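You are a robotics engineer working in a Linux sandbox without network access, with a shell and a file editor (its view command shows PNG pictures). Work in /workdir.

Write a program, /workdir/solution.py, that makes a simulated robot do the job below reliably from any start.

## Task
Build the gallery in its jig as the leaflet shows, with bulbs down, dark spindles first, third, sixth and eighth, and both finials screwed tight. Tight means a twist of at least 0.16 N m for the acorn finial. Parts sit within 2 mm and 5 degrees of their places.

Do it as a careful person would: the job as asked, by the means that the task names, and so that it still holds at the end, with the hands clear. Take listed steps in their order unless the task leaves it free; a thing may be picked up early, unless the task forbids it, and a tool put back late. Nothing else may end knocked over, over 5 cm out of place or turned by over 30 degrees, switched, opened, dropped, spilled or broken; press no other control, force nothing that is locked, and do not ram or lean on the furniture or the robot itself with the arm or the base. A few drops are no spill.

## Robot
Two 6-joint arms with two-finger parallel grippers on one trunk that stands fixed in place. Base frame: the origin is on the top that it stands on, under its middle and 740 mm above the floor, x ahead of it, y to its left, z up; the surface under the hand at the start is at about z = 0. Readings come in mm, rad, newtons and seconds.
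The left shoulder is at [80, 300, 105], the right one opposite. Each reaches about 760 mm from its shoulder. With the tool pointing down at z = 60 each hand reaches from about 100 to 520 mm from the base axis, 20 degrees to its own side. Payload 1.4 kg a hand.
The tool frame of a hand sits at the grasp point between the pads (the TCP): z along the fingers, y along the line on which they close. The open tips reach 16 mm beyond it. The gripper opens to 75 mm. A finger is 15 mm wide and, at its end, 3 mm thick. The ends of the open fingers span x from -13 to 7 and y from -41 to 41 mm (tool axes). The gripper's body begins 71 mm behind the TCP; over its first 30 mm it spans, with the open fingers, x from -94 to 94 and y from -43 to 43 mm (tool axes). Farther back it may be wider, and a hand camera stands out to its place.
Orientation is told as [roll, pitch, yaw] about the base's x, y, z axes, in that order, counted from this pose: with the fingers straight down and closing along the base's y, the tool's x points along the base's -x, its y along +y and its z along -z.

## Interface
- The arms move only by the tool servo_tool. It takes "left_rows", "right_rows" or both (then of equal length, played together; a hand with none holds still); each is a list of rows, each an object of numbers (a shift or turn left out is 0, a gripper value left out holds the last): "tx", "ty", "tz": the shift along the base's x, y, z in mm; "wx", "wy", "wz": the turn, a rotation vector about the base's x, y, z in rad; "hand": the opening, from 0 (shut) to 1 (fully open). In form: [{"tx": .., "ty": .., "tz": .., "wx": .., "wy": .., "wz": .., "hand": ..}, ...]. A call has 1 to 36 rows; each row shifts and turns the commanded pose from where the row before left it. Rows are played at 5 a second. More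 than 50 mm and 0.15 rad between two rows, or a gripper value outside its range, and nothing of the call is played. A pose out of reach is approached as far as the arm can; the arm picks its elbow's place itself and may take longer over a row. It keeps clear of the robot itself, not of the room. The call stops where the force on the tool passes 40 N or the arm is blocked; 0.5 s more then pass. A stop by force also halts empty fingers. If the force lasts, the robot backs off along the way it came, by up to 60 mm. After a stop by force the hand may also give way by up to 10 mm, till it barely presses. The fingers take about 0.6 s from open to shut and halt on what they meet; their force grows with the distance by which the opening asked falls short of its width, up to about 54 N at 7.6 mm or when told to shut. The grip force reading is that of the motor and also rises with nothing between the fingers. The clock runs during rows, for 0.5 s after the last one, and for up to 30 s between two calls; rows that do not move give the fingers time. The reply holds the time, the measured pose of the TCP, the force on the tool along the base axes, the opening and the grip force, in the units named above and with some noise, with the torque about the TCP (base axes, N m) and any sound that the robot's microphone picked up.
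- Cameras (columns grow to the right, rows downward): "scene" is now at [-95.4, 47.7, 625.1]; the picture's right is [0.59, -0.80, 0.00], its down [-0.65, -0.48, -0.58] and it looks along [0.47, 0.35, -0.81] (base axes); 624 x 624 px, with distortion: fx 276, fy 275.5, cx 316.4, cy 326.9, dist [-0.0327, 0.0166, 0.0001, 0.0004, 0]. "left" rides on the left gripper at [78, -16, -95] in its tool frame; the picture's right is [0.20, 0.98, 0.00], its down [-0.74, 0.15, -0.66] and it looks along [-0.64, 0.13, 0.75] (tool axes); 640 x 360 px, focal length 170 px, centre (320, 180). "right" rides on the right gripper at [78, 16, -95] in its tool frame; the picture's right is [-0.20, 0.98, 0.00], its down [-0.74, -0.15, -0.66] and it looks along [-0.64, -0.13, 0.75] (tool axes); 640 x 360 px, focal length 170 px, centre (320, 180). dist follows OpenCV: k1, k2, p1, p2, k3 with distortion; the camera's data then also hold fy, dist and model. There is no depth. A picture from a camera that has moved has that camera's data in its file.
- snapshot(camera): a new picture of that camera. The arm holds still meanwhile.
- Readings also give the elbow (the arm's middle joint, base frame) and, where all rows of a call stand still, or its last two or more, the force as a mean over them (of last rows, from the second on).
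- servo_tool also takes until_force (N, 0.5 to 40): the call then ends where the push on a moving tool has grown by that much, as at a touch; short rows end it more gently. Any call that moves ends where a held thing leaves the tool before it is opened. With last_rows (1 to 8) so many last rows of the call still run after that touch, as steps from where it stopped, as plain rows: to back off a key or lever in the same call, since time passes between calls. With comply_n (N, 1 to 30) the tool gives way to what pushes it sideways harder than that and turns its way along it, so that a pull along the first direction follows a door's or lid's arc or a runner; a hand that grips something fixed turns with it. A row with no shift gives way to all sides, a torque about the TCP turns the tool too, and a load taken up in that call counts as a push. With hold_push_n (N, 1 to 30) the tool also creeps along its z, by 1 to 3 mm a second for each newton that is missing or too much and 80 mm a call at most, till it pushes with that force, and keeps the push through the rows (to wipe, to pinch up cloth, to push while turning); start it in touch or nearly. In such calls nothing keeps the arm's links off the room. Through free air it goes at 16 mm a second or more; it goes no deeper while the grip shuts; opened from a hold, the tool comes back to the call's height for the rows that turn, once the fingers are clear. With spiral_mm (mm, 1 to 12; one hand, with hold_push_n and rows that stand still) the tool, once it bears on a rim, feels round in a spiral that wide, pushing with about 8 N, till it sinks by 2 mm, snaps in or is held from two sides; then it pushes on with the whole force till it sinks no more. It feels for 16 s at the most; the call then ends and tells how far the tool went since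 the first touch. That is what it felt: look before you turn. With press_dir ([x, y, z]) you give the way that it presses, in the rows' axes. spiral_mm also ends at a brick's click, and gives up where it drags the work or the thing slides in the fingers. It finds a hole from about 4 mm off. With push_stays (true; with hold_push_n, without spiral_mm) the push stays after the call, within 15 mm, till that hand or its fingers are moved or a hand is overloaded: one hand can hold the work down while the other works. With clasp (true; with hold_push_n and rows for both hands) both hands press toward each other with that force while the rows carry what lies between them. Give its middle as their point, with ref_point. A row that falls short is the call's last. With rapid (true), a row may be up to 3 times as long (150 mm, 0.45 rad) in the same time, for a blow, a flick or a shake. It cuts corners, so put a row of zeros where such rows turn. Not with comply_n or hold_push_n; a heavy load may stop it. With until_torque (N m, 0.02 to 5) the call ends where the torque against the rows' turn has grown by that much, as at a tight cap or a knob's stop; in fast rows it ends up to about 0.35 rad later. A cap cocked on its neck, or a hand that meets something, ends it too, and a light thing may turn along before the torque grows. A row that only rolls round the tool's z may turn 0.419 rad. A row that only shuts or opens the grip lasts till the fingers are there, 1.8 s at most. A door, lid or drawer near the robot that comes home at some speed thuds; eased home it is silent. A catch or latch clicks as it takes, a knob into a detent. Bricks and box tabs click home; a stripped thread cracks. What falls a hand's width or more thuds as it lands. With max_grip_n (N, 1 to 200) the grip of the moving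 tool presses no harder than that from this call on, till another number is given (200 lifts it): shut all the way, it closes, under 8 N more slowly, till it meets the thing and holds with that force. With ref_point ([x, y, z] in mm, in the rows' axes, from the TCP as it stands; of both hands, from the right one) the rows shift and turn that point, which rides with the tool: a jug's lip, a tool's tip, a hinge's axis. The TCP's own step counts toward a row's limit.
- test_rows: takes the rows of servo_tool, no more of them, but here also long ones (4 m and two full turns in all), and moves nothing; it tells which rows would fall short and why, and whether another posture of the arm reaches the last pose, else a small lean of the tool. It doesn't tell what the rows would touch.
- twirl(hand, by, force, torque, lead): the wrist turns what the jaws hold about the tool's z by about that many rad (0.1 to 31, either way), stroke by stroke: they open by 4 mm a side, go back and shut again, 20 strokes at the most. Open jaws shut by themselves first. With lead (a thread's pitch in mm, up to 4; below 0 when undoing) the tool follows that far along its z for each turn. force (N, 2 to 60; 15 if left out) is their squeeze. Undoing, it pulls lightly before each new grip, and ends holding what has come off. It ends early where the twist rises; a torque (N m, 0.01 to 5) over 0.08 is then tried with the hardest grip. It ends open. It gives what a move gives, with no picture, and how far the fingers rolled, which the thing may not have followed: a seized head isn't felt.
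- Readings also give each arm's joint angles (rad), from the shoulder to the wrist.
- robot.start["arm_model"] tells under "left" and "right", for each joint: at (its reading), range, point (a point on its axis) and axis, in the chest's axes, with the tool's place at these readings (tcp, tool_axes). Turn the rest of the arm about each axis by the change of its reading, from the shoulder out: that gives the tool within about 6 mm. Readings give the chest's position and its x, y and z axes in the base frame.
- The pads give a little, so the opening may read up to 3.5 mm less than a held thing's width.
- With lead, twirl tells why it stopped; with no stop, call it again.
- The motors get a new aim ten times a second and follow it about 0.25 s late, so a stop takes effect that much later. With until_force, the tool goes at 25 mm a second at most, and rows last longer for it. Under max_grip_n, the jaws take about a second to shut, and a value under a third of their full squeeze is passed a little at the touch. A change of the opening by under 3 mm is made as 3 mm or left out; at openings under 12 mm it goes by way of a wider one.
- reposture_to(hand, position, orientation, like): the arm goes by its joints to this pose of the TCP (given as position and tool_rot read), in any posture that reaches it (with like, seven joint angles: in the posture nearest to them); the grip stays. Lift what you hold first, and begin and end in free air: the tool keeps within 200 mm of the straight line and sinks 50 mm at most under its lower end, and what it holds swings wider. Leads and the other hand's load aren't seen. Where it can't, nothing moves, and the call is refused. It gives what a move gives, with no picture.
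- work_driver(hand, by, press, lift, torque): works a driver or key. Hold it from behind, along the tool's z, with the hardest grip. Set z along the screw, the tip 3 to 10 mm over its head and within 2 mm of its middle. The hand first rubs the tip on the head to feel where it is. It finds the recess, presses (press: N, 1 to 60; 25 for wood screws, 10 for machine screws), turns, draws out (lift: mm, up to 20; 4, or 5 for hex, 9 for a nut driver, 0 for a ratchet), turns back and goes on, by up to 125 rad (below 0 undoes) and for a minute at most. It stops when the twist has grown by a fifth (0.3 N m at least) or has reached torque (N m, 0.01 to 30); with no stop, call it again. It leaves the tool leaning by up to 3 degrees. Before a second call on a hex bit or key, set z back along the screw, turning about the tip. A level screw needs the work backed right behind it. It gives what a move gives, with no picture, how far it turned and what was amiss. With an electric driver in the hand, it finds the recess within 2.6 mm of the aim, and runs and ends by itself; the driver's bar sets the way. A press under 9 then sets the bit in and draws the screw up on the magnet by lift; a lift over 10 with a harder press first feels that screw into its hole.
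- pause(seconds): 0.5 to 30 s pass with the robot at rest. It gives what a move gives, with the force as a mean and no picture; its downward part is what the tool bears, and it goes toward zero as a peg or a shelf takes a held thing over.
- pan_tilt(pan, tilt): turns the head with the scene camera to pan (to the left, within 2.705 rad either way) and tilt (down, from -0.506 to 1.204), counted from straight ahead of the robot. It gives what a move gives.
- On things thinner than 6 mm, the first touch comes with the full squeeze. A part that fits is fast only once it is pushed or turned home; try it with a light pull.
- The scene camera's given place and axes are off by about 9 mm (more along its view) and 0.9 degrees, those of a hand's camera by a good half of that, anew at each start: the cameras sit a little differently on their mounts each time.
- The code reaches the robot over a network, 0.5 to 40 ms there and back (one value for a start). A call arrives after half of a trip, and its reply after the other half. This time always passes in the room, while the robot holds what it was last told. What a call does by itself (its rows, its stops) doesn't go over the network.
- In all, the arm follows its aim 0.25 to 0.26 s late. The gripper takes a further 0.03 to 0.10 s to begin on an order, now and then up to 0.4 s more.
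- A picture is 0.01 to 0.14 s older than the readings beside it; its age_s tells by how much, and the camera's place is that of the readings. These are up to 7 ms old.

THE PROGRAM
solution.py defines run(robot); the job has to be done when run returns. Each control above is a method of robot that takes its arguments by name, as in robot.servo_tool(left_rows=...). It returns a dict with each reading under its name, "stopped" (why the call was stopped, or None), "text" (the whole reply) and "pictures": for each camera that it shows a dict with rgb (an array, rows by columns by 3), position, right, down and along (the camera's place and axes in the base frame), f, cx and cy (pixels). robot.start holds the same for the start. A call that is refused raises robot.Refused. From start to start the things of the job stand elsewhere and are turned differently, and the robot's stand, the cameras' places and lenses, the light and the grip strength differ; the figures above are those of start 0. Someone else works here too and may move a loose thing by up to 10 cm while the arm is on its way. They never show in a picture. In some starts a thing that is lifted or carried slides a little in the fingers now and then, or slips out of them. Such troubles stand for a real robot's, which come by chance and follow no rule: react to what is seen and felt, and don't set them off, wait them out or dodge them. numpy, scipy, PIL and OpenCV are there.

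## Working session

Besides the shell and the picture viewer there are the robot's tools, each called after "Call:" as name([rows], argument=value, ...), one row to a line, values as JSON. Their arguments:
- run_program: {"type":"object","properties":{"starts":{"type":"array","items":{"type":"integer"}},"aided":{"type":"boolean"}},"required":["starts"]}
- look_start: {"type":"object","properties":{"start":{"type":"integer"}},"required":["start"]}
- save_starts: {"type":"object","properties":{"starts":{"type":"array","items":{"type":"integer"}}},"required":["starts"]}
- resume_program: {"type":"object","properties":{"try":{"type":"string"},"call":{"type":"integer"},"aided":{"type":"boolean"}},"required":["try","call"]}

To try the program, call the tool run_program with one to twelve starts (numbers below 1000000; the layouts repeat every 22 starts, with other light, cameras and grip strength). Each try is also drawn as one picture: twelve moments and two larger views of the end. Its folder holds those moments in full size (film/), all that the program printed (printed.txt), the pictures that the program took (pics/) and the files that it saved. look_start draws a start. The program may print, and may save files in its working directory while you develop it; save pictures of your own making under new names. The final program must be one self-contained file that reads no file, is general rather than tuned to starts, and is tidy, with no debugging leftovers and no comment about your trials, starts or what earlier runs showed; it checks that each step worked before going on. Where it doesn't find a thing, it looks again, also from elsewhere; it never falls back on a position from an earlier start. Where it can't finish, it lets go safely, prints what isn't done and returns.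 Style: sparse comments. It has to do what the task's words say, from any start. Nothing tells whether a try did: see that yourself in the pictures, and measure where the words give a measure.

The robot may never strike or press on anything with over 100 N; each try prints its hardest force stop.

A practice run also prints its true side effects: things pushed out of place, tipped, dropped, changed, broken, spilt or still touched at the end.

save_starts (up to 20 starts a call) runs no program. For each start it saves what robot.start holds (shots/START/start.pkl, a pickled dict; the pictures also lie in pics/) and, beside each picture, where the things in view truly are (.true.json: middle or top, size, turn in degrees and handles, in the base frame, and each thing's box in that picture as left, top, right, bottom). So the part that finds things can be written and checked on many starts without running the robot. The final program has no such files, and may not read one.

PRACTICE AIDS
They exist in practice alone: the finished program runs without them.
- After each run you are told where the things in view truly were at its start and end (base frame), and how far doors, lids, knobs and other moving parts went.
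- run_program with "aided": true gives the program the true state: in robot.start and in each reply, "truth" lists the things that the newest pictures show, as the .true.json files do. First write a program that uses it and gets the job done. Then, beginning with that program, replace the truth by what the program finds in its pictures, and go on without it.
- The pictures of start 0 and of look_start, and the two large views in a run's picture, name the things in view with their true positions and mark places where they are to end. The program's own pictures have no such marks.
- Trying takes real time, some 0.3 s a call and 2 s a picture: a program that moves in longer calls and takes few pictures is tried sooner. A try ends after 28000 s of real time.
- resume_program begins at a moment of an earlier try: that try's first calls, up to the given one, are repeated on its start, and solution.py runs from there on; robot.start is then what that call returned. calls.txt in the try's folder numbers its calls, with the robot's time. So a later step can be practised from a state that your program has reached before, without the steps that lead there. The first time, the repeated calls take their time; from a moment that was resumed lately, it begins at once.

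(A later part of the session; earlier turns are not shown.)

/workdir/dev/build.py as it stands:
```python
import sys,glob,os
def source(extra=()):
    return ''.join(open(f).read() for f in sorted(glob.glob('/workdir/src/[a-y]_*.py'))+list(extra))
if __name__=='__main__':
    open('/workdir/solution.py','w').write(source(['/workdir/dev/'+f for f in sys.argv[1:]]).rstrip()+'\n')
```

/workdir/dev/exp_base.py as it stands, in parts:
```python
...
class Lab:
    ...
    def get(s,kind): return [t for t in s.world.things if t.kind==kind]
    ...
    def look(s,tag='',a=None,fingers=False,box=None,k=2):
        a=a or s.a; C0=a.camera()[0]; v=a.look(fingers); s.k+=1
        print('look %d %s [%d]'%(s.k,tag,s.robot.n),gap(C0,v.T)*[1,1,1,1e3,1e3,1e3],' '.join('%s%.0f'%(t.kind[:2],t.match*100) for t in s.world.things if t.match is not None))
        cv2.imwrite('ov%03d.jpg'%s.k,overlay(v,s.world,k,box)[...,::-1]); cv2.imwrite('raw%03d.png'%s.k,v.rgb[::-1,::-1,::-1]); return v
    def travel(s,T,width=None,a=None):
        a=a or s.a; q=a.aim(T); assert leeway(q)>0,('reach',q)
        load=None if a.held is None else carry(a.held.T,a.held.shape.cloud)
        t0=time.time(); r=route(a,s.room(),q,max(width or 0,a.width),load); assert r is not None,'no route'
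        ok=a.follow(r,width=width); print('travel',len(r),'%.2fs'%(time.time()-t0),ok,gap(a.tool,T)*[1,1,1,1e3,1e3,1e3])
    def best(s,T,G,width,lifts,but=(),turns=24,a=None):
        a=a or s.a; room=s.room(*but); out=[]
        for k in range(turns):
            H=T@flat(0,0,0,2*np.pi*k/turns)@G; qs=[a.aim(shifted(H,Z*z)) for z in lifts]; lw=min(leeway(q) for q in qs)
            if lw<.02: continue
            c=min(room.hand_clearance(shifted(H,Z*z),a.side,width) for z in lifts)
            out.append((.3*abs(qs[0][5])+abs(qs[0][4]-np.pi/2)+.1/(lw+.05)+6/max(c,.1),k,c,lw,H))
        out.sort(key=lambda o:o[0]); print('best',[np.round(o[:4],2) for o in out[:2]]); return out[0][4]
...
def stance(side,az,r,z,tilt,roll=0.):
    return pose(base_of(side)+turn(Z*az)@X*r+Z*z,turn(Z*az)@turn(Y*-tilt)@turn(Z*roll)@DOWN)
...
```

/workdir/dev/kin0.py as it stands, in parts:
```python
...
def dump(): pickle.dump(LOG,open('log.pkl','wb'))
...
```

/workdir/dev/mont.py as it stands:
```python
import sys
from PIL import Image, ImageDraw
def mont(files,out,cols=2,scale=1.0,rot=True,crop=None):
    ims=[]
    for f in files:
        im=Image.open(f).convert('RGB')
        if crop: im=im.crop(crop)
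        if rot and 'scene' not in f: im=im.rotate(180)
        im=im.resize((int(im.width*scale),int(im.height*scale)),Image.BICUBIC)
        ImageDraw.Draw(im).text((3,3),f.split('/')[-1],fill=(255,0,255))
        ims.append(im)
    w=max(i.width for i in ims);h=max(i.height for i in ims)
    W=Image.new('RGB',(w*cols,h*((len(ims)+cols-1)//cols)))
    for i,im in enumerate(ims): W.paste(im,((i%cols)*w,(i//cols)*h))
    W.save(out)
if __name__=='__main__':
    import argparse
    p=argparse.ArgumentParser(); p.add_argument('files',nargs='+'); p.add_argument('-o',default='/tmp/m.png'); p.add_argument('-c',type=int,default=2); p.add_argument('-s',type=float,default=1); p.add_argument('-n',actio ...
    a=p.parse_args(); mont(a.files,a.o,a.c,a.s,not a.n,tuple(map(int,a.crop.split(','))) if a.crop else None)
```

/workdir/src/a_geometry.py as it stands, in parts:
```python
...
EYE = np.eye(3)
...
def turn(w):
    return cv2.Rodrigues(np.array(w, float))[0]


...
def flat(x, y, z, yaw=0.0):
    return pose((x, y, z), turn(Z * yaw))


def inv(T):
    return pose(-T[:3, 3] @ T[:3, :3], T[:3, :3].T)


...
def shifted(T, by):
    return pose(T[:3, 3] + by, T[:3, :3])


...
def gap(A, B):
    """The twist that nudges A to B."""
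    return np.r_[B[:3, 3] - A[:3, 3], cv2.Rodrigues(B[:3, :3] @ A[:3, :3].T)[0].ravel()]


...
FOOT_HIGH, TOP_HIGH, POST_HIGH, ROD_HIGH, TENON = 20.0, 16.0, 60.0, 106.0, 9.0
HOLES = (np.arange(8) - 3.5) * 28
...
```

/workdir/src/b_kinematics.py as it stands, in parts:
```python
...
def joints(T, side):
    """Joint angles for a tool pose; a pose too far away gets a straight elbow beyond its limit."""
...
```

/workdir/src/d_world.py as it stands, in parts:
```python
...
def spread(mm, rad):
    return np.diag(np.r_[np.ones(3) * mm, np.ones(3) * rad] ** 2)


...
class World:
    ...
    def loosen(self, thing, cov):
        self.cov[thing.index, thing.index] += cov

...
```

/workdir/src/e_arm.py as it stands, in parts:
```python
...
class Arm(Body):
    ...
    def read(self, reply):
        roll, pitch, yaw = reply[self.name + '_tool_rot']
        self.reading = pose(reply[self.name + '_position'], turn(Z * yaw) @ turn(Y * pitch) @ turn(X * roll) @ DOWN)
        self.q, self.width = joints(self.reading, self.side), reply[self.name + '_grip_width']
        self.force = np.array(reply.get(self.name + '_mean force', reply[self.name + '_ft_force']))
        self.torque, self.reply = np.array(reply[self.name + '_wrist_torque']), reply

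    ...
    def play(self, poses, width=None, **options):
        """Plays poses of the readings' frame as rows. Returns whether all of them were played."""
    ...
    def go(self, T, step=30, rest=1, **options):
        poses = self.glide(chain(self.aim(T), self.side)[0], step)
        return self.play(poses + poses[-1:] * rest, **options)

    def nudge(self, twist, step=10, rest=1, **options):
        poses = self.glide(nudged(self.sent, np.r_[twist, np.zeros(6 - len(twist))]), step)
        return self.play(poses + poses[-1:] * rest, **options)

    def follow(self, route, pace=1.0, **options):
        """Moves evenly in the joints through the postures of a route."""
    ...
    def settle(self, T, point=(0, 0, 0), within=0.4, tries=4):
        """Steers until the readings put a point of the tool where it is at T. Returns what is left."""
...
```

```bash
cd /workdir/runs/007_start13; python ../../dev/mont.py ov013.jpg ov017.jpg ov020.jpg ov022.jpg -n -s 0.75 -c 2
```

```text
(no output)
```

View /tmp/m.png

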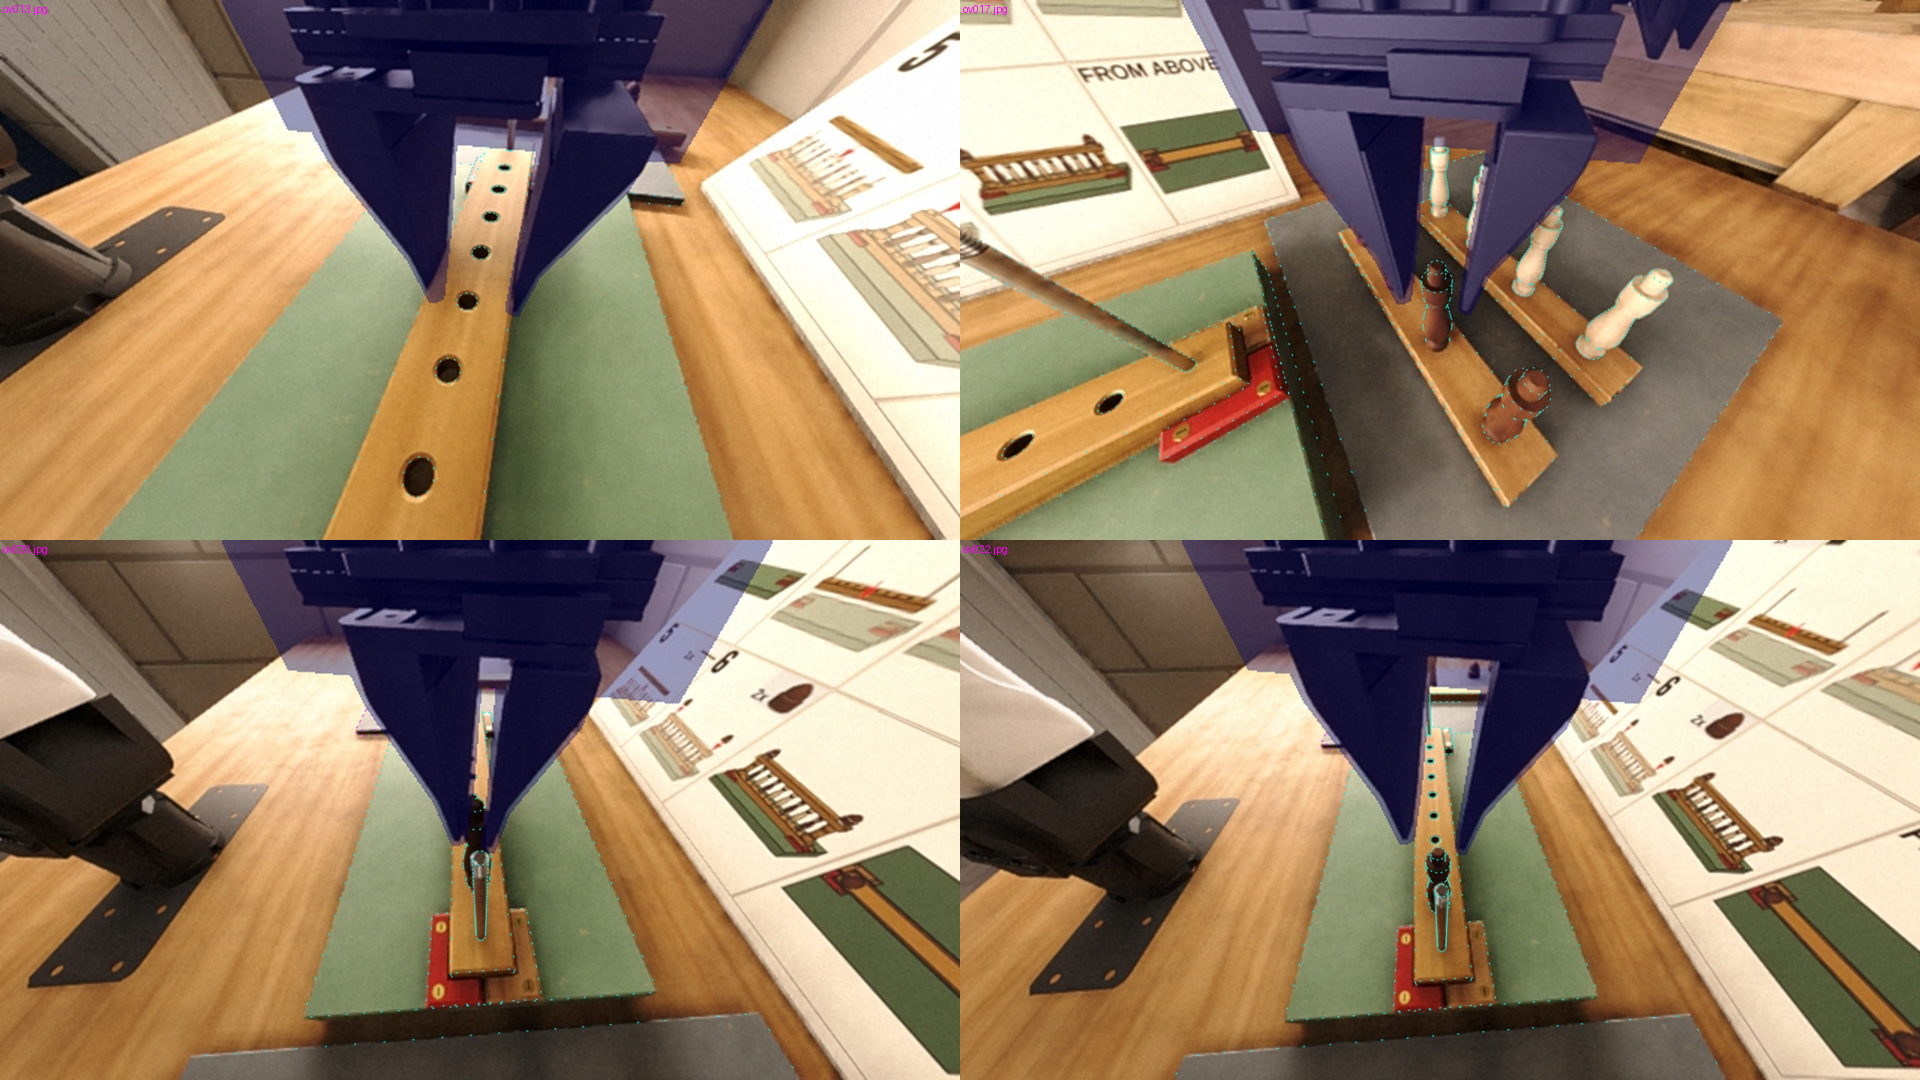

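```bash
cd /workdir; cat > dev/exp2.py <<'EOF'
def run(robot):
    L=Lab(robot,'/workdir/runs/007_start13/c3.pkl'); a=L.a; a.read(robot.start)
    foot,sp=L.get('foot rail')[0],a.held
    a.go(shifted(a.tool,Z*40))
    goal=lambda: foot.T@flat(HOLES[3],0,FOOT_HIGH-TENON)
    H=L.best(goal(),inv(sp.T),22,(0,16)); S=inv(goal())@H@sp.T; tgt=lambda z:shifted(goal()@S,Z*z)@inv(sp.T)
    L.travel(tgt(20)); L.look('over')
    for off in [(0,0),(1.5,0),(-1.5,0),(0,1.5),(0,-1.5),(2.5,0),(-2.5,0),(0,2.5),(0,-2.5),(3.5,0),(0,3.5)]:
        o=np.r_[off,0]; a.go(shifted(tgt(12),o),step=10); a.settle(shifted(tgt(12),o),sp.T[:3,3],within=.5,tries=2); L.look('hover')
        e0=gap(goal()@S,sp.place)[:3]; a.nudge(-8*Z,step=2); e1=gap(goal()@S,sp.place)[:3]; F1=a.force; 
        if e1[2]<7: a.nudge(-7*Z,step=2)
        e2=gap(goal()@S,sp.place)[:3]
        print('OFF',off,e0,e1,F1,e2,a.force); 
        if e2[2]>6:
            a.nudge(3*Z); t0=a.reply['time']
            a.play([a.sent]*3,hold_push_n=8,spiral_mm=4); print('   spiral',a.reply['time']-t0,gap(goal()@S,sp.place)[:3],a.force,[l for l in a.reply['text'].split('\n') if ':' not in l or 'spir' in l or 'feel' in l or 'felt' in l],a.reply['stopped']); print(a.reply['text'][:300]); a.sent=a.reading
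        a.nudge((14-gap(goal()@S,sp.place)[2])*Z+a.reading[:3,3]-a.sent[:3,3],step=4); L.world.loosen(sp,spread(.3,.01))
EOF
python dev/build.py devlib.py exp_base.py exp2.py
```

```text
(no output)
```

Call:
resume_program(try="007_start13", call=83, aided=true)

```text
start 13: the program ran to its end; ended at 292 s after 85 calls; force stops 0; side effects: gl spindle2 is still touched; picture: runs/008_start13/film.png
truly, at the start (base frame, mm): gallery jig middle [335.0, 330.0, 18.0], turned -90.0 degrees; gallery foot rail middle [335.0, 550.0, 62.0], turned 0.0 degrees; gallery top rail middle [384.0, 638.0, 17.0], turned 177.0 degrees; end post middle [245.0, 750.0, 39.0], turned 179.0 degrees; end post middle [347.0, 697.0, 39.0], turned -173.0 degrees; dark spindle middle [235.0, 90.0, 51.0], turned -90.0 degrees; dark spindle middle [290.0, 90.0, 51.0], turned -90.0 degrees; dark spindle middle [345.0, 90.0, 51.0], turned -90.0 degrees; dark spindle middle [400.0, 90.0, 51.0], turned -90.0 degrees; pale spindle middle [235.0, 15.0, 51.0], turned -90.0 degrees; pale spindle middle [290.0, 15.0, 51.0], turned -90.0 degrees; pale spindle middle [345.0, 15.0, 51.0], turned -90.0 degrees; pale spindle middle [400.0, 15.0, 51.0], turned -90.0 degrees; acorn finial middle [439.0, 734.0, 25.0], turned 87.0 degrees; acorn finial middle [490.0, 764.0, 25.0], turned 111.0 degrees; gallery leaflet middle [625.0, 330.0, 133.0], turned -90.0 degrees
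truly, at the end (base frame, mm): gallery jig middle [335.0, 330.0, 18.0], turned -90.0 degrees; gallery foot rail middle [335.0, 330.0, 79.0], turned 90.0 degrees; gallery top rail middle [384.0, 638.0, 17.0], turned 177.0 degrees; end post middle [245.0, 750.0, 39.0], turned 179.0 degrees; end post middle [347.0, 697.0, 39.0], turned -173.0 degrees; dark spindle middle [235.0, 90.0, 51.0], turned -90.0 degrees; dark spindle middle [335.0, 319.0, 87.0], turned -46.0 degrees; dark spindle middle [345.0, 90.0, 51.0], turned -90.0 degrees; dark spindle middle [400.0, 90.0, 51.0], turned -90.0 degrees; pale spindle middle [235.0, 15.0, 51.0], turned -90.0 degrees; pale spindle middle [290.0, 15.0, 51.0], turned -90.0 degrees; pale spindle middle [345.0, 15.0, 51.0], turned -90.0 degrees; pale spindle middle [400.0, 15.0, 51.0], turned -90.0 degrees; acorn finial middle [439.0, 734.0, 25.0], turned 87.0 degrees; acorn finial middle [490.0, 764.0, 25.0], turned 111.0 degrees; gallery leaflet middle [625.0, 330.0, 133.0], turned -90.0 degrees
(-2.5, 0) [-1.29 -0.54 11.3 ] [-3.74  0.43  7.9 ] [ 3.1 -0.1  8.2] [-3.74  0.43  7.9 ] [ 3.1 -0.1  8.2]
   spiral 17.200000000000017 [-3.89 -0.48  7.15] [ 0.17 -0.07  9.8 ] [] None
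time: 209.8
left_position: [330.4, 315.1, 118.3]
left_tool_rot: [0.0, -0.063, 0.009]
left_ft_force: [1.7, 0.6, 11.7]
left_mean force: [0.17, -0.07, 9.8]
left_wrist_torque: [-0.06, 0.04, 0.01]
left_grip_width: 12.5
left_grasp_force: 51.5
left_joint angles: [-0.051, 0.105, 0.0, 1.733, 1.241, 1.567, -0
look 9 hover [141] [ 0.05 -0.44 -0.07  0.29 -0.25 -3.55] ji91 fo89 to85 po89 sp79 sp95 sp84 sp86 fi94 fi97 st93 bo96
OFF (0, 2.5) [ 0.17  1.69 11.99] [-2.08  2.67  7.28] [-2.  -0.1  6.4] [-2.08  2.67  7.28] [-2.  -0.1  6.4]
   spiral 17.19999999999999 [-2.45  1.66  6.67] [ 0.15 -0.03  9.79] [] None
time: 234.0
left_position: [332.5, 318.4, 117.9]
left_tool_rot: [0.0, -0.056, -0.002]
left_ft_force: [2.2, 0.7, 14.3]
left_mean force: [0.15, -0.03, 9.79]
left_wrist_torque: [0.03, 0.0, -0.03]
left_grip_width: 12.5
left_grasp_force: 51.3
left_joint angles: [-0.059, 0.12, 0.0, 1.717, 1.248, 1.567, -0
look 10 hover [149] [ 0.53  0.46 -0.05 -1.49 -0.79  2.4 ] ji86 fo87 to81 po93 sp86 sp98 sp89 sp92 fi94 fi97 st95 bo96
OFF (0, -2.5) [ 1.15 -3.1  13.06] [-0.25 -3.52  7.55] [0.5 1.4 6.1] [-0.25 -3.52  7.55] [0.5 1.4 6.1]
   spiral 17.19999999999999 [ 0.12 -3.64  6.72] [0.26 0.05 9.7 ] [] None
time: 258.2
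left_position: [334.5, 311.9, 118.1]
left_tool_rot: [-0.002, -0.061, 0.002]
left_ft_force: [-3.6, -0.1, 6.3]
left_mean force: [0.26, 0.05, 9.7]
left_wrist_torque: [-0.02, -0.02, 0.02]
left_grip_width: 12.5
left_grasp_force: 51.1
left_joint angles: [-0.04, 0.122, 0.0, 1.714, 1.244, 1.567,
look 11 hover [157] [ 0.15  0.07 -0.19 -0.23  0.53 -0.23] ji92 fo91 to85 po93 sp88 sp98 sp85 sp88 fi97 fi100 st96 bo96
OFF (3.5, 0) [ 3.25 -0.39 10.78] [ 0.74 -0.4   4.63] [0.6 0.3 0.9] [ 0.7  -1.12 -1.78] [3.4 0.2 6.8]
look 12 hover [164] [ 0.65 -0.04 -0.21  0.46 -2.37  0.22] ji91 fo90 to84 po93 sp83 sp93 sp91 sp88 fi94 fi100 st96 bo96
OFF (0, 3.5) [ 1.09  2.94 12.28] [-0.73  3.32  7.45] [ 3.4 -0.3 11.9] [-0.73  3.32  7.45] [ 3.4 -0.3 11.9]
   spiral 17.19999999999999 [-1.48  1.6   6.85] [ 0.35 -0.03  9.85] [] None
time: 290.4
left_position: [332.6, 318.9, 118.2]
left_tool_rot: [-0.002, -0.061, 0.005]
left_ft_force: [2.5, 0.5, 13.0]
left_mean force: [0.35, -0.03, 9.85]
left_wrist_torque: [0.0, 0.05, 0.02]
left_grip_width: 12.5
left_grasp_force: 50.9
left_joint angles: [-0.063, 0.115, 0.0, 1.723, 1.243, 1.566,
```

```bash
cd /workdir; grep -E "OFF|spiral" runs/008_start13/printed.txt | cut -c1-220; cd runs/008_start13;  python ../../dev/mont.py ov002.jpg ov009.jpg raw002.png -n -s 2 -c 2 --crop 480,300,860,620
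```

```text
OFF (0, 0) [-0.37  0.5  11.43] [0.4  0.22 5.12] [-0.3  0.2  2.3] [ 0.26  0.19 -1.46] [ 1.9 -0.3  6.1]
OFF (1.5, 0) [ 1.63 -0.48 12.15] [ 0.73 -0.    4.52] [ 1.1 -0.8  0.8] [ 0.96 -0.5  -1.24] [2.  0.6 4.5]
OFF (-1.5, 0) [-1.46 -0.26 11.92] [-2.43 -0.43  7.55] [ 2.1 -0.8  9.1] [-2.43 -0.43  7.55] [ 2.1 -0.8  9.1]
   spiral 17.0 [-2.7  -1.65  6.88] [ 0.41 -0.07  9.86] [] None
OFF (0, 1.5) [ 0.15  1.88 12.91] [-0.23  0.58  6.33] [1.4 0.  3.6] [-0.41  0.5  -1.35] [3.1 0.2 4.6]
OFF (0, -1.5) [ 1.55 -1.36 12.68] [-1.53 -2.1   7.56] [ 3.   0.1 10.1] [-1.53 -2.1   7.56] [ 3.   0.1 10.1]
   spiral 17.19999999999999 [-2.13 -2.32  7.13] [ 0.3  -0.1   9.85] [] None
OFF (2.5, 0) [ 3.46 -0.28 12.5 ] [ 0.94 -0.6   4.81] [1.5 0.2 1.9] [ 0.76 -0.07 -1.42] [2.4 0.  5.9]
OFF (-2.5, 0) [-1.29 -0.54 11.3 ] [-3.74  0.43  7.9 ] [ 3.1 -0.1  8.2] [-3.74  0.43  7.9 ] [ 3.1 -0.1  8.2]
   spiral 17.200000000000017 [-3.89 -0.48  7.15] [ 0.17 -0.07  9.8 ] [] None
OFF (0, 2.5) [ 0.17  1.69 11.99] [-2.08  2.67  7.28] [-2.  -0.1  6.4] [-2.08  2.67  7.28] [-2.  -0.1  6.4]
   spiral 17.19999999999999 [-2.45  1.66  6.67] [ 0.15 -0.03  9.79] [] None
OFF (0, -2.5) [ 1.15 -3.1  13.06] [-0.25 -3.52  7.55] [0.5 1.4 6.1] [-0.25 -3.52  7.55] [0.5 1.4 6.1]
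   spiral 17.19999999999999 [ 0.12 -3.64  6.72] [0.26 0.05 9.7 ] [] None
OFF (3.5, 0) [ 3.25 -0.39 10.78] [ 0.74 -0.4   4.63] [0.6 0.3 0.9] [ 0.7  -1.12 -1.78] [3.4 0.2 6.8]
OFF (0, 3.5) [ 1.09  2.94 12.28] [-0.73  3.32  7.45] [ 3.4 -0.3 11.9] [-0.73  3.32  7.45] [ 3.4 -0.3 11.9]
   spiral 17.19999999999999 [-1.48  1.6   6.85] [ 0.35 -0.03  9.85] [] None
```

View /tmp/m.png

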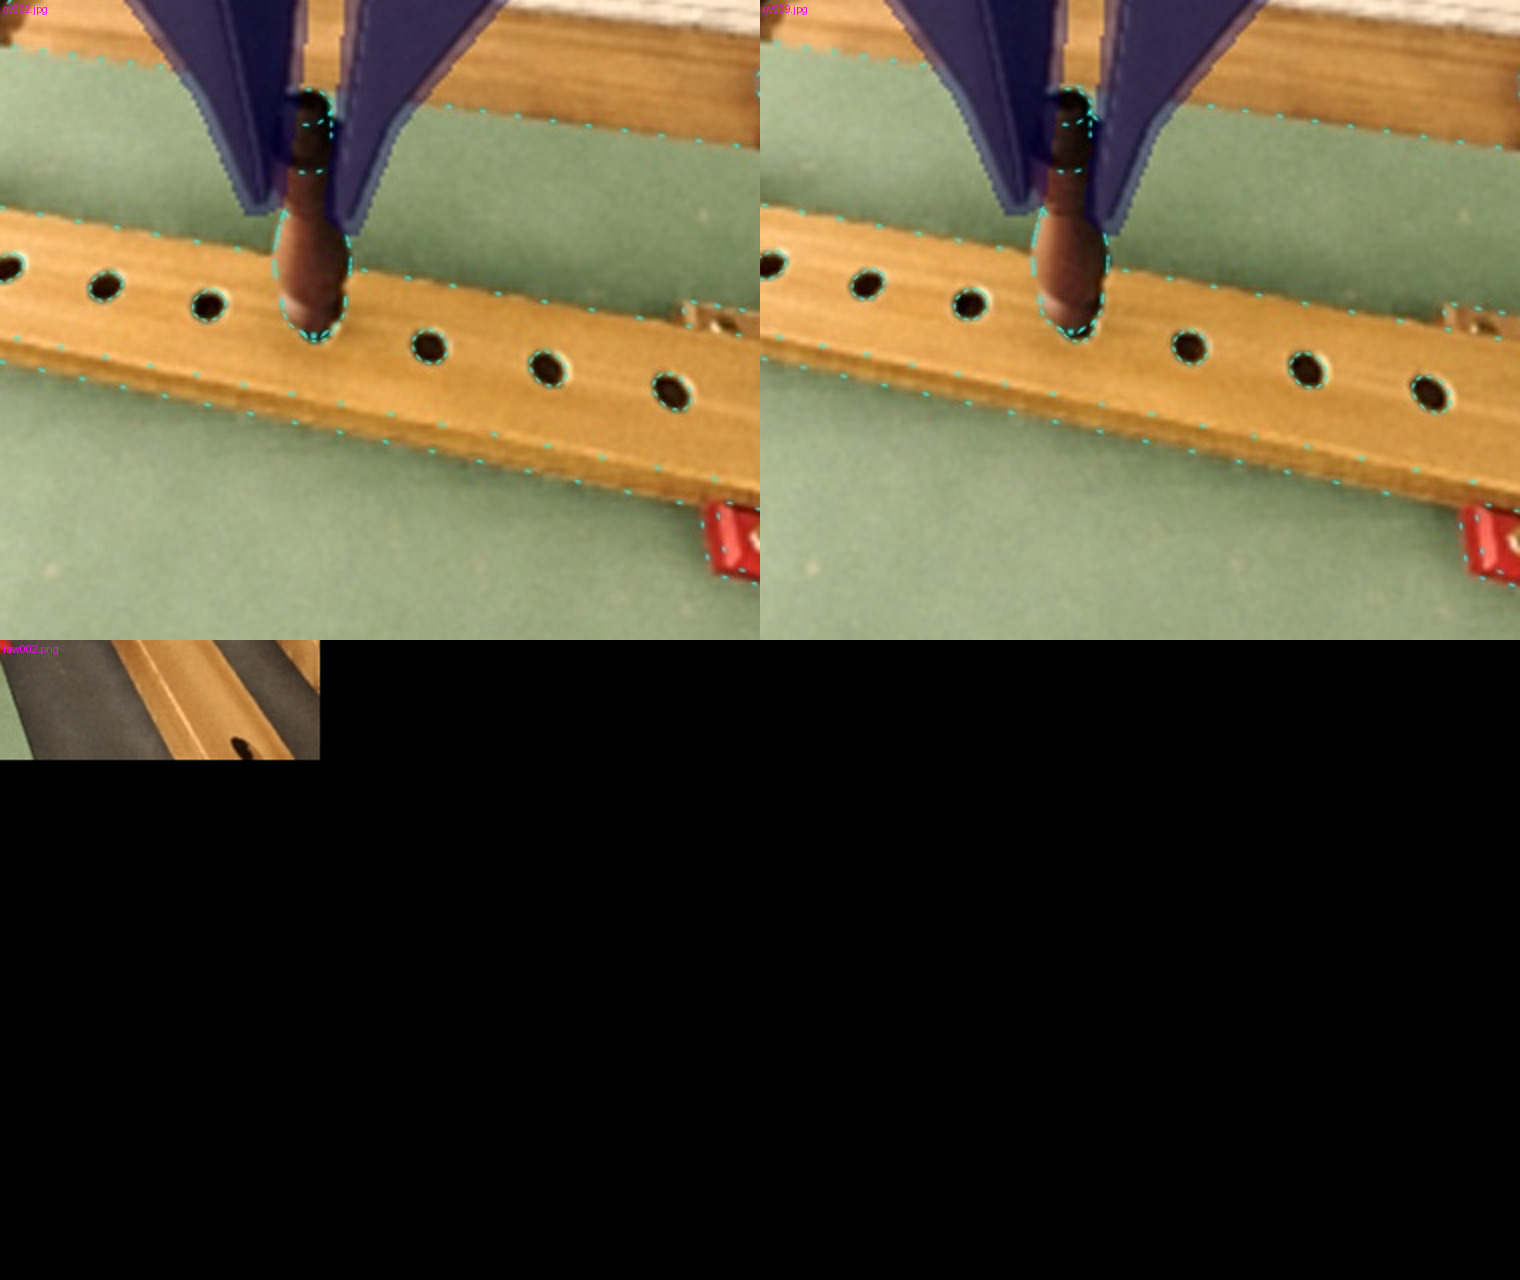

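```bash
cd /workdir; cat > dev/exp3.py <<'EOF'
def run(robot):
    L=Lab(robot); a=L.a; rec=[]
    def note(tag):
        qs=joints(a.sent,1); rec.append((tag,a.sent,a.reading,a.reply['time'],a.force)); print('%-8s'%tag,'%.1f'%a.reply['time'],gap(a.sent,a.reading)*[1,1,1,1e3,1e3,1e3],((a.q-qs)*1e3).round(1),a.force)
    T=stance(1,.1,290,135,.05); a.follow([joints(stance(1,-.4,280,200,.4,.8),1)]); note('far'); a.follow([joints(T,1)]); note('arrive')
    for i in range(3): a.play([a.sent]); note('still1')
    a.play([a.sent]*10); note('still10')
    for i in range(2): a.read(robot.pause(seconds=1)); note('pause')
    for ax,v in zip('xyz',EYE):
        for s in (1,-1):
            for i in range(4): a.nudge(v*s*.7,rest=0); note('%s%+d'%(ax,s))
    for step,rest in ((10,0),(10,2),(2,0),(2,2),(1,0)):
        for rep in range(2):
            a.nudge(Z*10,step=step+.01,rest=rest); note('up %d %d'%(step,rest)); a.nudge(-Z*10,step=step+.01,rest=rest); note('dn %d %d'%(step,rest))
    T=a.sent
    for k in range(4):
        v=turn(Z*k*np.pi/2)@X; a.nudge(v*15,step=15); a.nudge(-v*15,step=15,rest=2); note('from %d'%k)
    for k in range(4):
        v=turn(Z*k*np.pi/2)@X; a.nudge(v*15,step=15); a.play([shifted(T,v*x) for x in(-5,3,-2,1,0,0)]); note('dith %d'%k)
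    for k in range(3):
        a.nudge(Z*10,step=3); note('up')
        a.nudge(-Z*10,step=3,until_force=20); note('dn uf')
    pickle.dump(rec,open('rec.pkl','wb'))
EOF
python dev/build.py devlib.py exp_base.py exp3.py
```

```text
(no output)
```

Call:
run_program(starts=[13], aided=true)

```text
start 13: the program ran to its end; ended at 92 s after 74 calls; force stops 0; side effects: none; picture: runs/009_start13/film.png
truly, at the start (base frame, mm): gallery jig middle [335.0, 330.0, 18.0], turned -90.0 degrees; gallery foot rail middle [335.0, 550.0, 62.0], turned 0.0 degrees; gallery top rail middle [384.0, 638.0, 17.0], turned 177.0 degrees; end post middle [245.0, 750.0, 39.0], turned 179.0 degrees; end post middle [347.0, 697.0, 39.0], turned -173.0 degrees; dark spindle middle [235.0, 90.0, 51.0], turned -90.0 degrees; dark spindle middle [290.0, 90.0, 51.0], turned -90.0 degrees; dark spindle middle [345.0, 90.0, 51.0], turned -90.0 degrees; dark spindle middle [400.0, 90.0, 51.0], turned -90.0 degrees; pale spindle middle [235.0, 15.0, 51.0], turned -90.0 degrees; pale spindle middle [290.0, 15.0, 51.0], turned -90.0 degrees; pale spindle middle [345.0, 15.0, 51.0], turned -90.0 degrees; pale spindle middle [400.0, 15.0, 51.0], turned -90.0 degrees; acorn finial middle [439.0, 734.0, 25.0], turned 87.0 degrees; acorn finial middle [490.0, 764.0, 25.0], turned 111.0 degrees; gallery leaflet middle [625.0, 330.0, 133.0], turned -90.0 degrees
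truly, at the end (base frame, mm): gallery jig middle [335.0, 330.0, 18.0], turned -90.0 degrees; gallery foot rail middle [335.0, 550.0, 62.0], turned 0.0 degrees; gallery top rail middle [384.0, 638.0, 17.0], turned 177.0 degrees; end post middle [245.0, 750.0, 39.0], turned 179.0 degrees; end post middle [347.0, 697.0, 39.0], turned -173.0 degrees; dark spindle middle [235.0, 90.0, 51.0], turned -90.0 degrees; dark spindle middle [290.0, 90.0, 51.0], turned -90.0 degrees; dark spindle middle [345.0, 90.0, 51.0], turned -90.0 degrees; dark spindle middle [400.0, 90.0, 51.0], turned -90.0 degrees; pale spindle middle [235.0, 15.0, 51.0], turned -90.0 degrees; pale spindle middle [290.0, 15.0, 51.0], turned -90.0 degrees; pale spindle middle [345.0, 15.0, 51.0], turned -90.0 degrees; pale spindle middle [400.0, 15.0, 51.0], turned -90.0 degrees; acorn finial middle [439.0, 734.0, 25.0], turned 87.0 degrees; acorn finial middle [490.0, 764.0, 25.0], turned 111.0 degrees; gallery leaflet middle [625.0, 330.0, 133.0], turned -90.0 degrees
5 -0.55  0.   -2.58  5.77 -2.09] [ 0.5  0.9 -0.4  5.4 -2.1 -1.5] [3.7 1.7 1.3]
up 2 0   41.5 [ 0.15  0.05 -0.8  -1.89 -1.19 -2.1 ] [-0.9 -0.6  3.8 -4.2 -2.1 -2.9] [-3.8 -0.2 -1.7]
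dn 2 0   43.0 [-0.95 -0.75 -0.2  -2.67  6.77 -4.09] [ 1.4  2.5 -1.3  5.8 -2.1 -2.6] [3.2 0.4 0.7]
up 2 2   45.0 [ 0.15 -0.95 -0.5  -1.99 -0.2  -4.1 ] [ 2.4  0.   1.9 -2.  -2.1 -1.6] [-2.02  0.33 -1.95]
dn 2 2   46.9 [-0.35 -0.95  0.   -2.48  4.78 -4.09] [ 2.2  3.  -2.9  4.9 -2.1 -1.8] [1.96 0.38 1.2 ]
up 2 2   48.8 [ 0.25 -0.55 -1.1  -1.89 -1.19 -4.1 ] [ 1.2 -0.6  4.9 -5.4 -2.1 -2.8] [-2.29  0.03 -1.36]
dn 2 2   50.8 [ 0.25 -0.95  0.4  -2.28  2.79 -4.1 ] [ 2.4  3.5 -5.4  4.9 -2.1 -1.6] [1.01 0.08 1.04]
up 1 0   53.3 [ 0.15 -0.65 -1.   -0.9  -1.09 -4.05] [ 2.  -1.   5.  -5.  -1.1 -2. ] [-2.9 -0.8 -1.7]
dn 1 0   55.9 [-0.85 -1.25 -0.4  -2.48  4.78 -4.09] [ 3.   0.8  1.2  2.9 -2.  -1. ] [2.2 1.  1.4]
up 1 0   58.4 [-0.35 -1.05 -0.5  -2.09  0.8  -2.1 ] [ 2.3 -1.   3.3 -1.3 -2.   0.3] [-0.7  0.4 -0.8]
dn 1 0   60.9 [-0.55 -0.35 -0.1  -2.48  4.78 -1.09] [-0.   2.4 -1.8  4.4 -2.  -1. ] [ 2.8 -1.   1.9]
from 0   63.4 [-0.35 -0.55  0.3  -2.68  6.77 -2.09] [ 0.8  5.  -6.3  8.3 -2.1 -1.2] [3.01 0.42 1.53]
from 1   65.9 [-0.45  0.45 -1.3  -2.58  5.78 -4.09] [-2.1  3.8  1.4  0.8 -2.3 -6.1] [4.11 0.96 1.38]
from 2   68.4 [ 1.05 -0.15 -0.2  -1.6  -4.18 -4.1 ] [ 0.2  0.2  0.  -4.2 -2.2 -3.8] [-4.51 -0.22 -1.94]
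from 3   70.8 [-0.35 -1.45  0.   -1.89 -1.2   2.9 ] [ 3.  -2.9  3.3 -1.5 -1.7  6. ] [-1.59 -0.57 -0.99]
dith 0   73.7 [-0.55 -1.35  0.1  -2.09  0.79  0.9 ] [ 2.8 -1.7  1.8  0.9 -1.8  3.8] [-1.   0.5 -0.2]
dith 1   76.6 [-1.15  0.55 -0.1  -2.29  2.79 -0.1 ] [-3.1 -1.5  2.5  1.9 -2.1 -3.1] [0.9 0.2 1.6]
dith 2   79.5 [-0.55 -0.05  1.3  -2.09  0.8  -3.1 ] [-0.7 -0.9 -3.9  5.9 -2.2 -3.7] [-2.5  0.1 -1.3]
dith 3   82.3 [ 0.25 -0.45  0.3  -1.89 -1.19 -2.1 ] [ 0.7 -0.1 -1.2  0.3 -2.1 -1.3] [-0.9  1.   1.9]
up       83.9 [ 0.15  0.75  0.   -1.79 -2.19  0.9 ] [-3.4 -1.   0.9 -1.9 -2.1 -2.4] [ 0.3 -0.2  0.3]
dn uf    85.4 [ 0.25 -0.35  0.5  -2.09  0.8  -2.1 ] [ 0.3  1.9 -4.1  3.2 -2.1 -1.6] [ 0.6 -0.1  0.3]
up       87.0 [ 1.25 -0.95 -0.9  -1.79 -2.19 -2.1 ] [ 2.5  2.3  0.5 -4.9 -2.   0.5] [-2.8  0.1 -2.1]
dn uf    88.5 [ 0.25 -0.05 -0.4  -2.29  2.79 -0.1 ] [-0.8  3.7 -2.4  1.8 -2.  -0.8] [2.  0.8 0.6]
up       90.0 [ 0.35  0.25 -1.3  -2.09  0.79  0.9 ] [-1.8  1.9  3.  -3.9 -2.  -0.8] [-0.8 -0.1 -1.6]
dn uf    91.6 [-0.25 -0.15  0.3  -2.49  4.78 -0.09] [-0.6  3.7 -5.   6.3 -2.  -0.6] [1.4 0.2 1. ]
```

```bash
cd /workdir; cat runs/009_start13/printed.txt
```

```text
far      2.0 [ 0.2   2.04 -2.4   7.13  8.58 -5.18] [ -5.8   6.6   1.2   2.9   0.1 -11.9] [1.53 0.12 2.07]
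arrive   3.7 [-1.85 -1.05 -0.6  -3.78 -2.38 -3.2 ] [ 0.9 -9.6 13.5 -6.  -4.1 -2.1] [-2.88 -0.02 -2.21]
still1   4.5 [-1.85 -1.05 -0.6  -3.78 -2.38 -3.2 ] [ 0.9 -9.6 13.5 -6.  -4.1 -2.1] [-2.84  0.13 -1.35]
still1   5.2 [-1.85 -1.05 -0.5  -3.78 -2.38 -3.2 ] [ 0.9 -9.5 13.1 -5.6 -4.1 -2.1] [-2.81 -0.03 -1.1 ]
still1   5.9 [-1.85 -1.05 -0.5  -2.59 -4.28 -2.16] [  1.3 -11.4  15.1  -7.7  -3.   -0.7] [-2.59 -0.09 -1.2 ]
still10  8.5 [-1.75 -1.05 -0.5  -2.59 -4.28 -2.16] [  1.4 -11.   14.6  -7.6  -3.   -0.6] [-2.15  0.18 -1.02]
pause    10.0 [-1.75 -1.05 -0.5  -2.59 -4.28 -2.16] [  1.4 -11.   14.6  -7.6  -3.   -0.6] [-1.87  0.05 -0.75]
pause    11.5 [-1.75 -1.05 -0.5  -2.59 -4.28 -2.16] [  1.4 -11.   14.6  -7.6  -3.   -0.6] [-1.94  0.03 -0.74]
x+1      12.3 [-1.35 -1.15 -0.2  -3.68 -3.38 -2.21] [ 1.3 -8.5 10.6 -5.1 -4.  -0.7] [-5.3 -0.2 -2. ]
x+1      13.0 [-1.05 -0.45 -0.1  -3.58 -4.38 -0.21] [-1.  -8.   9.5 -5.5 -4.1 -1. ] [-3.9  0.4 -1.7]
x+1      13.7 [-1.45 -0.25 -0.7  -3.88 -1.39 -0.2 ] [-1.7 -6.8 10.9 -5.  -4.1 -1.7] [ 0.3 -0.1 -1. ]
x+1      14.5 [-1.35 -0.45 -0.6  -3.88 -1.39 -0.2 ] [-1.1 -6.5 10.1 -4.6 -4.1 -1.1] [-2.6 -0.7 -1.3]
x-1      15.2 [-0.65 -0.25 -0.5  -2.68 -3.28 -1.15] [-0.9 -5.5  8.3 -5.7 -3.1 -1.8] [-0.3 -1.   0.5]
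x-1      15.9 [-0.45 -0.55 -0.7  -2.88 -1.29 -0.15] [ 0.  -3.   6.3 -4.3 -3.   0. ] [1.9 0.  0.3]
x-1      16.7 [ 0.25 -0.55 -0.8  -2.88 -1.29 -0.15] [ 0.2 -0.3  3.5 -4.1 -3.   0.2] [2.6 0.6 1. ]
x-1      17.4 [ 0.25 -0.05 -0.3  -2.88 -1.3   0.85] [-1.4 -0.1  1.1 -2.1 -3.  -0.4] [3.7 0.4 0.9]
y+1      18.2 [ 0.35 -0.65 -0.5  -2.88 -1.3   0.85] [ 0.5  0.1  1.8 -2.8 -2.9  1.5] [ 2.5 -0.8  0.8]
y+1      18.9 [ 0.35 -1.35 -0.5  -2.88 -1.3   0.85] [ 2.6 -0.2  2.1 -2.9 -2.8  3.6] [ 2.  -0.2  0.5]
y+1      19.6 [ 0.55 -1.65 -0.4  -2.88 -1.3   0.85] [ 3.6  0.4  0.9 -2.4 -2.8  4.6] [-2.5 -0.5 -0.3]
y+1      20.4 [ 0.35 -0.85 -0.4  -1.99 -0.2   2.9 ] [ 1.4  0.9  0.5 -1.4 -1.8  4.4] [-1.7  0.6 -0.9]
y-1      21.1 [ 0.35 -0.25 -0.3  -1.99 -0.2   2.9 ] [-0.5  1.2 -0.2 -0.9 -1.9  2.5] [ 0.6 -0.3  0.2]
y-1      21.9 [ 0.05 -0.85 -0.7  -2.09  0.8  -0.1 ] [ 1.6  0.7  2.1 -1.8 -1.9  1.6] [ 1.7  0.7 -0.1]
y-1      22.6 [-0.25 -0.85 -0.6  -1.09  0.9  -2.05] [ 2.2 -0.5  3.1 -1.6 -1.   0.2] [ 2.1  1.2 -0.3]
y-1      23.3 [-0.05 -0.25 -0.3  -1.09  0.9  -2.05] [ 0.5  0.6  0.6 -0.2 -1.1 -1.5] [-2.1 -0.2 -1.2]
z+1      24.1 [ 0.05 -0.25 -0.9  -1.09  0.9  -2.05] [ 0.5  0.8  2.7 -2.5 -1.1 -1.5] [-1.4  0.5 -1.6]
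z+1      24.8 [-0.35 -1.05 -0.5  -1.29  2.89 -4.05] [ 3.   0.9  1.2  0.8 -1.  -1. ] [-0.9  0.9 -2.1]
z+1      25.6 [-0.45 -0.65 -1.1  -1.09  0.9  -4.05] [ 1.8 -1.3  6.1 -3.8 -1.1 -2.2] [ 2.2  0.8 -1.1]
z+1      26.3 [-0.15 -1.05 -0.3  -1.09  0.9  -4.05] [ 3.1 -0.1  1.5 -0.3 -1.  -0.9] [-1.   0.2 -1.7]
z-1      27.0 [-0.45 -0.55  0.1  -1.29  2.89 -4.05] [ 1.5  0.9 -1.1  3.2 -1.1 -2.5] [2.6 0.4 0.5]
z-1      27.8 [-0.85 -0.95 -0.3  -2.48  4.78 -4.09] [ 2.1  1.   0.7  3.4 -2.1 -1.9] [3.1 1.8 2.1]
z-1      28.5 [-0.85 -0.95  0.4  -2.48  4.78 -4.09] [ 2.1  1.1 -2.3  6.2 -2.1 -1.9] [2.8 1.  1. ]
z-1      29.2 [-0.85 -0.95  1.1  -2.48  4.78 -4.09] [ 2.1  1.3 -5.2  9.  -2.1 -1.9] [2.6 1.3 1.3]
up 10 0  30.0 [-0.45 -0.65 -0.5  -0.9  -1.09 -3.05] [ 1.7 -3.1  5.6 -3.5 -1.1 -1.3] [-2.  -0.2 -2. ]
dn 10 0  30.8 [-0.55  0.25  1.   -2.29  2.79 -1.1 ] [-1.8  1.  -4.8  6.8 -2.1 -2.8] [ 3.9 -0.3  2.4]
up 10 0  31.6 [-1.25 -0.45 -1.2  -2.28  2.79 -2.1 ] [ 0.2 -2.7  8.4 -2.7 -2.1 -1.8] [-0.2 -0.1 -2.2]
dn 10 0  32.3 [-1.25  1.55  0.5  -2.29  2.78  0.9 ] [-6.3 -1.3 -0.   4.4 -2.2 -5.3] [ 3.  -0.9  1.8]
up 10 2  33.5 [-1.15  1.05 -0.8  -2.09  0.79  0.9 ] [-4.7 -3.4  7.4 -3.  -2.2 -3.7] [-1.06 -0.45 -1.98]
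dn 10 2  34.6 [-1.35  0.95  0.2  -2.39  3.78 -1.1 ] [-4.2 -1.1  1.   4.1 -2.2 -5.2] [3.18 0.31 1.55]
up 10 2  35.7 [-0.65  0.45  0.1  -1.89 -1.19 -0.1 ] [-2.6 -3.3  3.4 -1.1 -2.1 -2.6] [-2.73 -0.05 -1.66]
dn 10 2  36.9 [-0.85 -0.25  0.8  -2.28  2.79 -4.1 ] [-0.1 -0.4 -2.3  5.7 -2.2 -4.1] [1.71 0.83 1.  ]
up 2 0   38.4 [ 0.85  0.05 -0.2  -1.89 -1.19 -2.1 ] [-0.7  2.3 -2.1 -1.2 -2.1 -2.7] [-1.5 -0.2 -1.2]
dn 2 0   40.0 [-1.15 -0.55  0.   -2.58  5.77 -2.09] [ 0.5  0.9 -0.4  5.4 -2.1 -1.5] [3.7 1.7 1.3]
up 2 0   41.5 [ 0.15  0.05 -0.8  -1.89 -1.19 -2.1 ] [-0.9 -0.6  3.8 -4.2 -2.1 -2.9] [-3.8 -0.2 -1.7]
dn 2 0   43.0 [-0.95 -0.75 -0.2  -2.67  6.77 -4.09] [ 1.4  2.5 -1.3  5.8 -2.1 -2.6] [3.2 0.4 0.7]
up 2 2   45.0 [ 0.15 -0.95 -0.5  -1.99 -0.2  -4.1 ] [ 2.4  0.   1.9 -2.  -2.1 -1.6] [-2.02  0.33 -1.95]
dn 2 2   46.9 [-0.35 -0.95  0.   -2.48  4.78 -4.09] [ 2.2  3.  -2.9  4.9 -2.1 -1.8] [1.96 0.38 1.2 ]
up 2 2   48.8 [ 0.25 -0.55 -1.1  -1.89 -1.19 -4.1 ] [ 1.2 -0.6  4.9 -5.4 -2.1 -2.8] [-2.29  0.03 -1.36]
dn 2 2   50.8 [ 0.25 -0.95  0.4  -2.28  2.79 -4.1 ] [ 2.4  3.5 -5.4  4.9 -2.1 -1.6] [1.01 0.08 1.04]
up 1 0   53.3 [ 0.15 -0.65 -1.   -0.9  -1.09 -4.05] [ 2.  -1.   5.  -5.  -1.1 -2. ] [-2.9 -0.8 -1.7]
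dn 1 0   55.9 [-0.85 -1.25 -0.4  -2.48  4.78 -4.09] [ 3.   0.8  1.2  2.9 -2.  -1. ] [2.2 1.  1.4]
up 1 0   58.4 [-0.35 -1.05 -0.5  -2.09  0.8  -2.1 ] [ 2.3 -1.   3.3 -1.3 -2.   0.3] [-0.7  0.4 -0.8]
dn 1 0   60.9 [-0.55 -0.35 -0.1  -2.48  4.78 -1.09] [-0.   2.4 -1.8  4.4 -2.  -1. ] [ 2.8 -1.   1.9]
from 0   63.4 [-0.35 -0.55  0.3  -2.68  6.77 -2.09] [ 0.8  5.  -6.3  8.3 -2.1 -1.2] [3.01 0.42 1.53]
from 1   65.9 [-0.45  0.45 -1.3  -2.58  5.78 -4.09] [-2.1  3.8  1.4  0.8 -2.3 -6.1] [4.11 0.96 1.38]
from 2   68.4 [ 1.05 -0.15 -0.2  -1.6  -4.18 -4.1 ] [ 0.2  0.2  0.  -4.2 -2.2 -3.8] [-4.51 -0.22 -1.94]
from 3   70.8 [-0.35 -1.45  0.   -1.89 -1.2   2.9 ] [ 3.  -2.9  3.3 -1.5 -1.7  6. ] [-1.59 -0.57 -0.99]
dith 0   73.7 [-0.55 -1.35  0.1  -2.09  0.79  0.9 ] [ 2.8 -1.7  1.8  0.9 -1.8  3.8] [-1.   0.5 -0.2]
dith 1   76.6 [-1.15  0.55 -0.1  -2.29  2.79 -0.1 ] [-3.1 -1.5  2.5  1.9 -2.1 -3.1] [0.9 0.2 1.6]
dith 2   79.5 [-0.55 -0.05  1.3  -2.09  0.8  -3.1 ] [-0.7 -0.9 -3.9  5.9 -2.2 -3.7] [-2.5  0.1 -1.3]
dith 3   82.3 [ 0.25 -0.45  0.3  -1.89 -1.19 -2.1 ] [ 0.7 -0.1 -1.2  0.3 -2.1 -1.3] [-0.9  1.   1.9]
up       83.9 [ 0.15  0.75  0.   -1.79 -2.19  0.9 ] [-3.4 -1.   0.9 -1.9 -2.1 -2.4] [ 0.3 -0.2  0.3]
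dn uf    85.4 [ 0.25 -0.35  0.5  -2.09  0.8  -2.1 ] [ 0.3  1.9 -4.1  3.2 -2.1 -1.6] [ 0.6 -0.1  0.3]
up       87.0 [ 1.25 -0.95 -0.9  -1.79 -2.19 -2.1 ] [ 2.5  2.3  0.5 -4.9 -2.   0.5] [-2.8  0.1 -2.1]
dn uf    88.5 [ 0.25 -0.05 -0.4  -2.29  2.79 -0.1 ] [-0.8  3.7 -2.4  1.8 -2.  -0.8] [2.  0.8 0.6]
up       90.0 [ 0.35  0.25 -1.3  -2.09  0.79  0.9 ] [-1.8  1.9  3.  -3.9 -2.  -0.8] [-0.8 -0.1 -1.6]
dn uf    91.6 [-0.25 -0.15  0.3  -2.49  4.78 -0.09] [-0.6  3.7 -5.   6.3 -2.  -0.6] [1.4 0.2 1. ]
```

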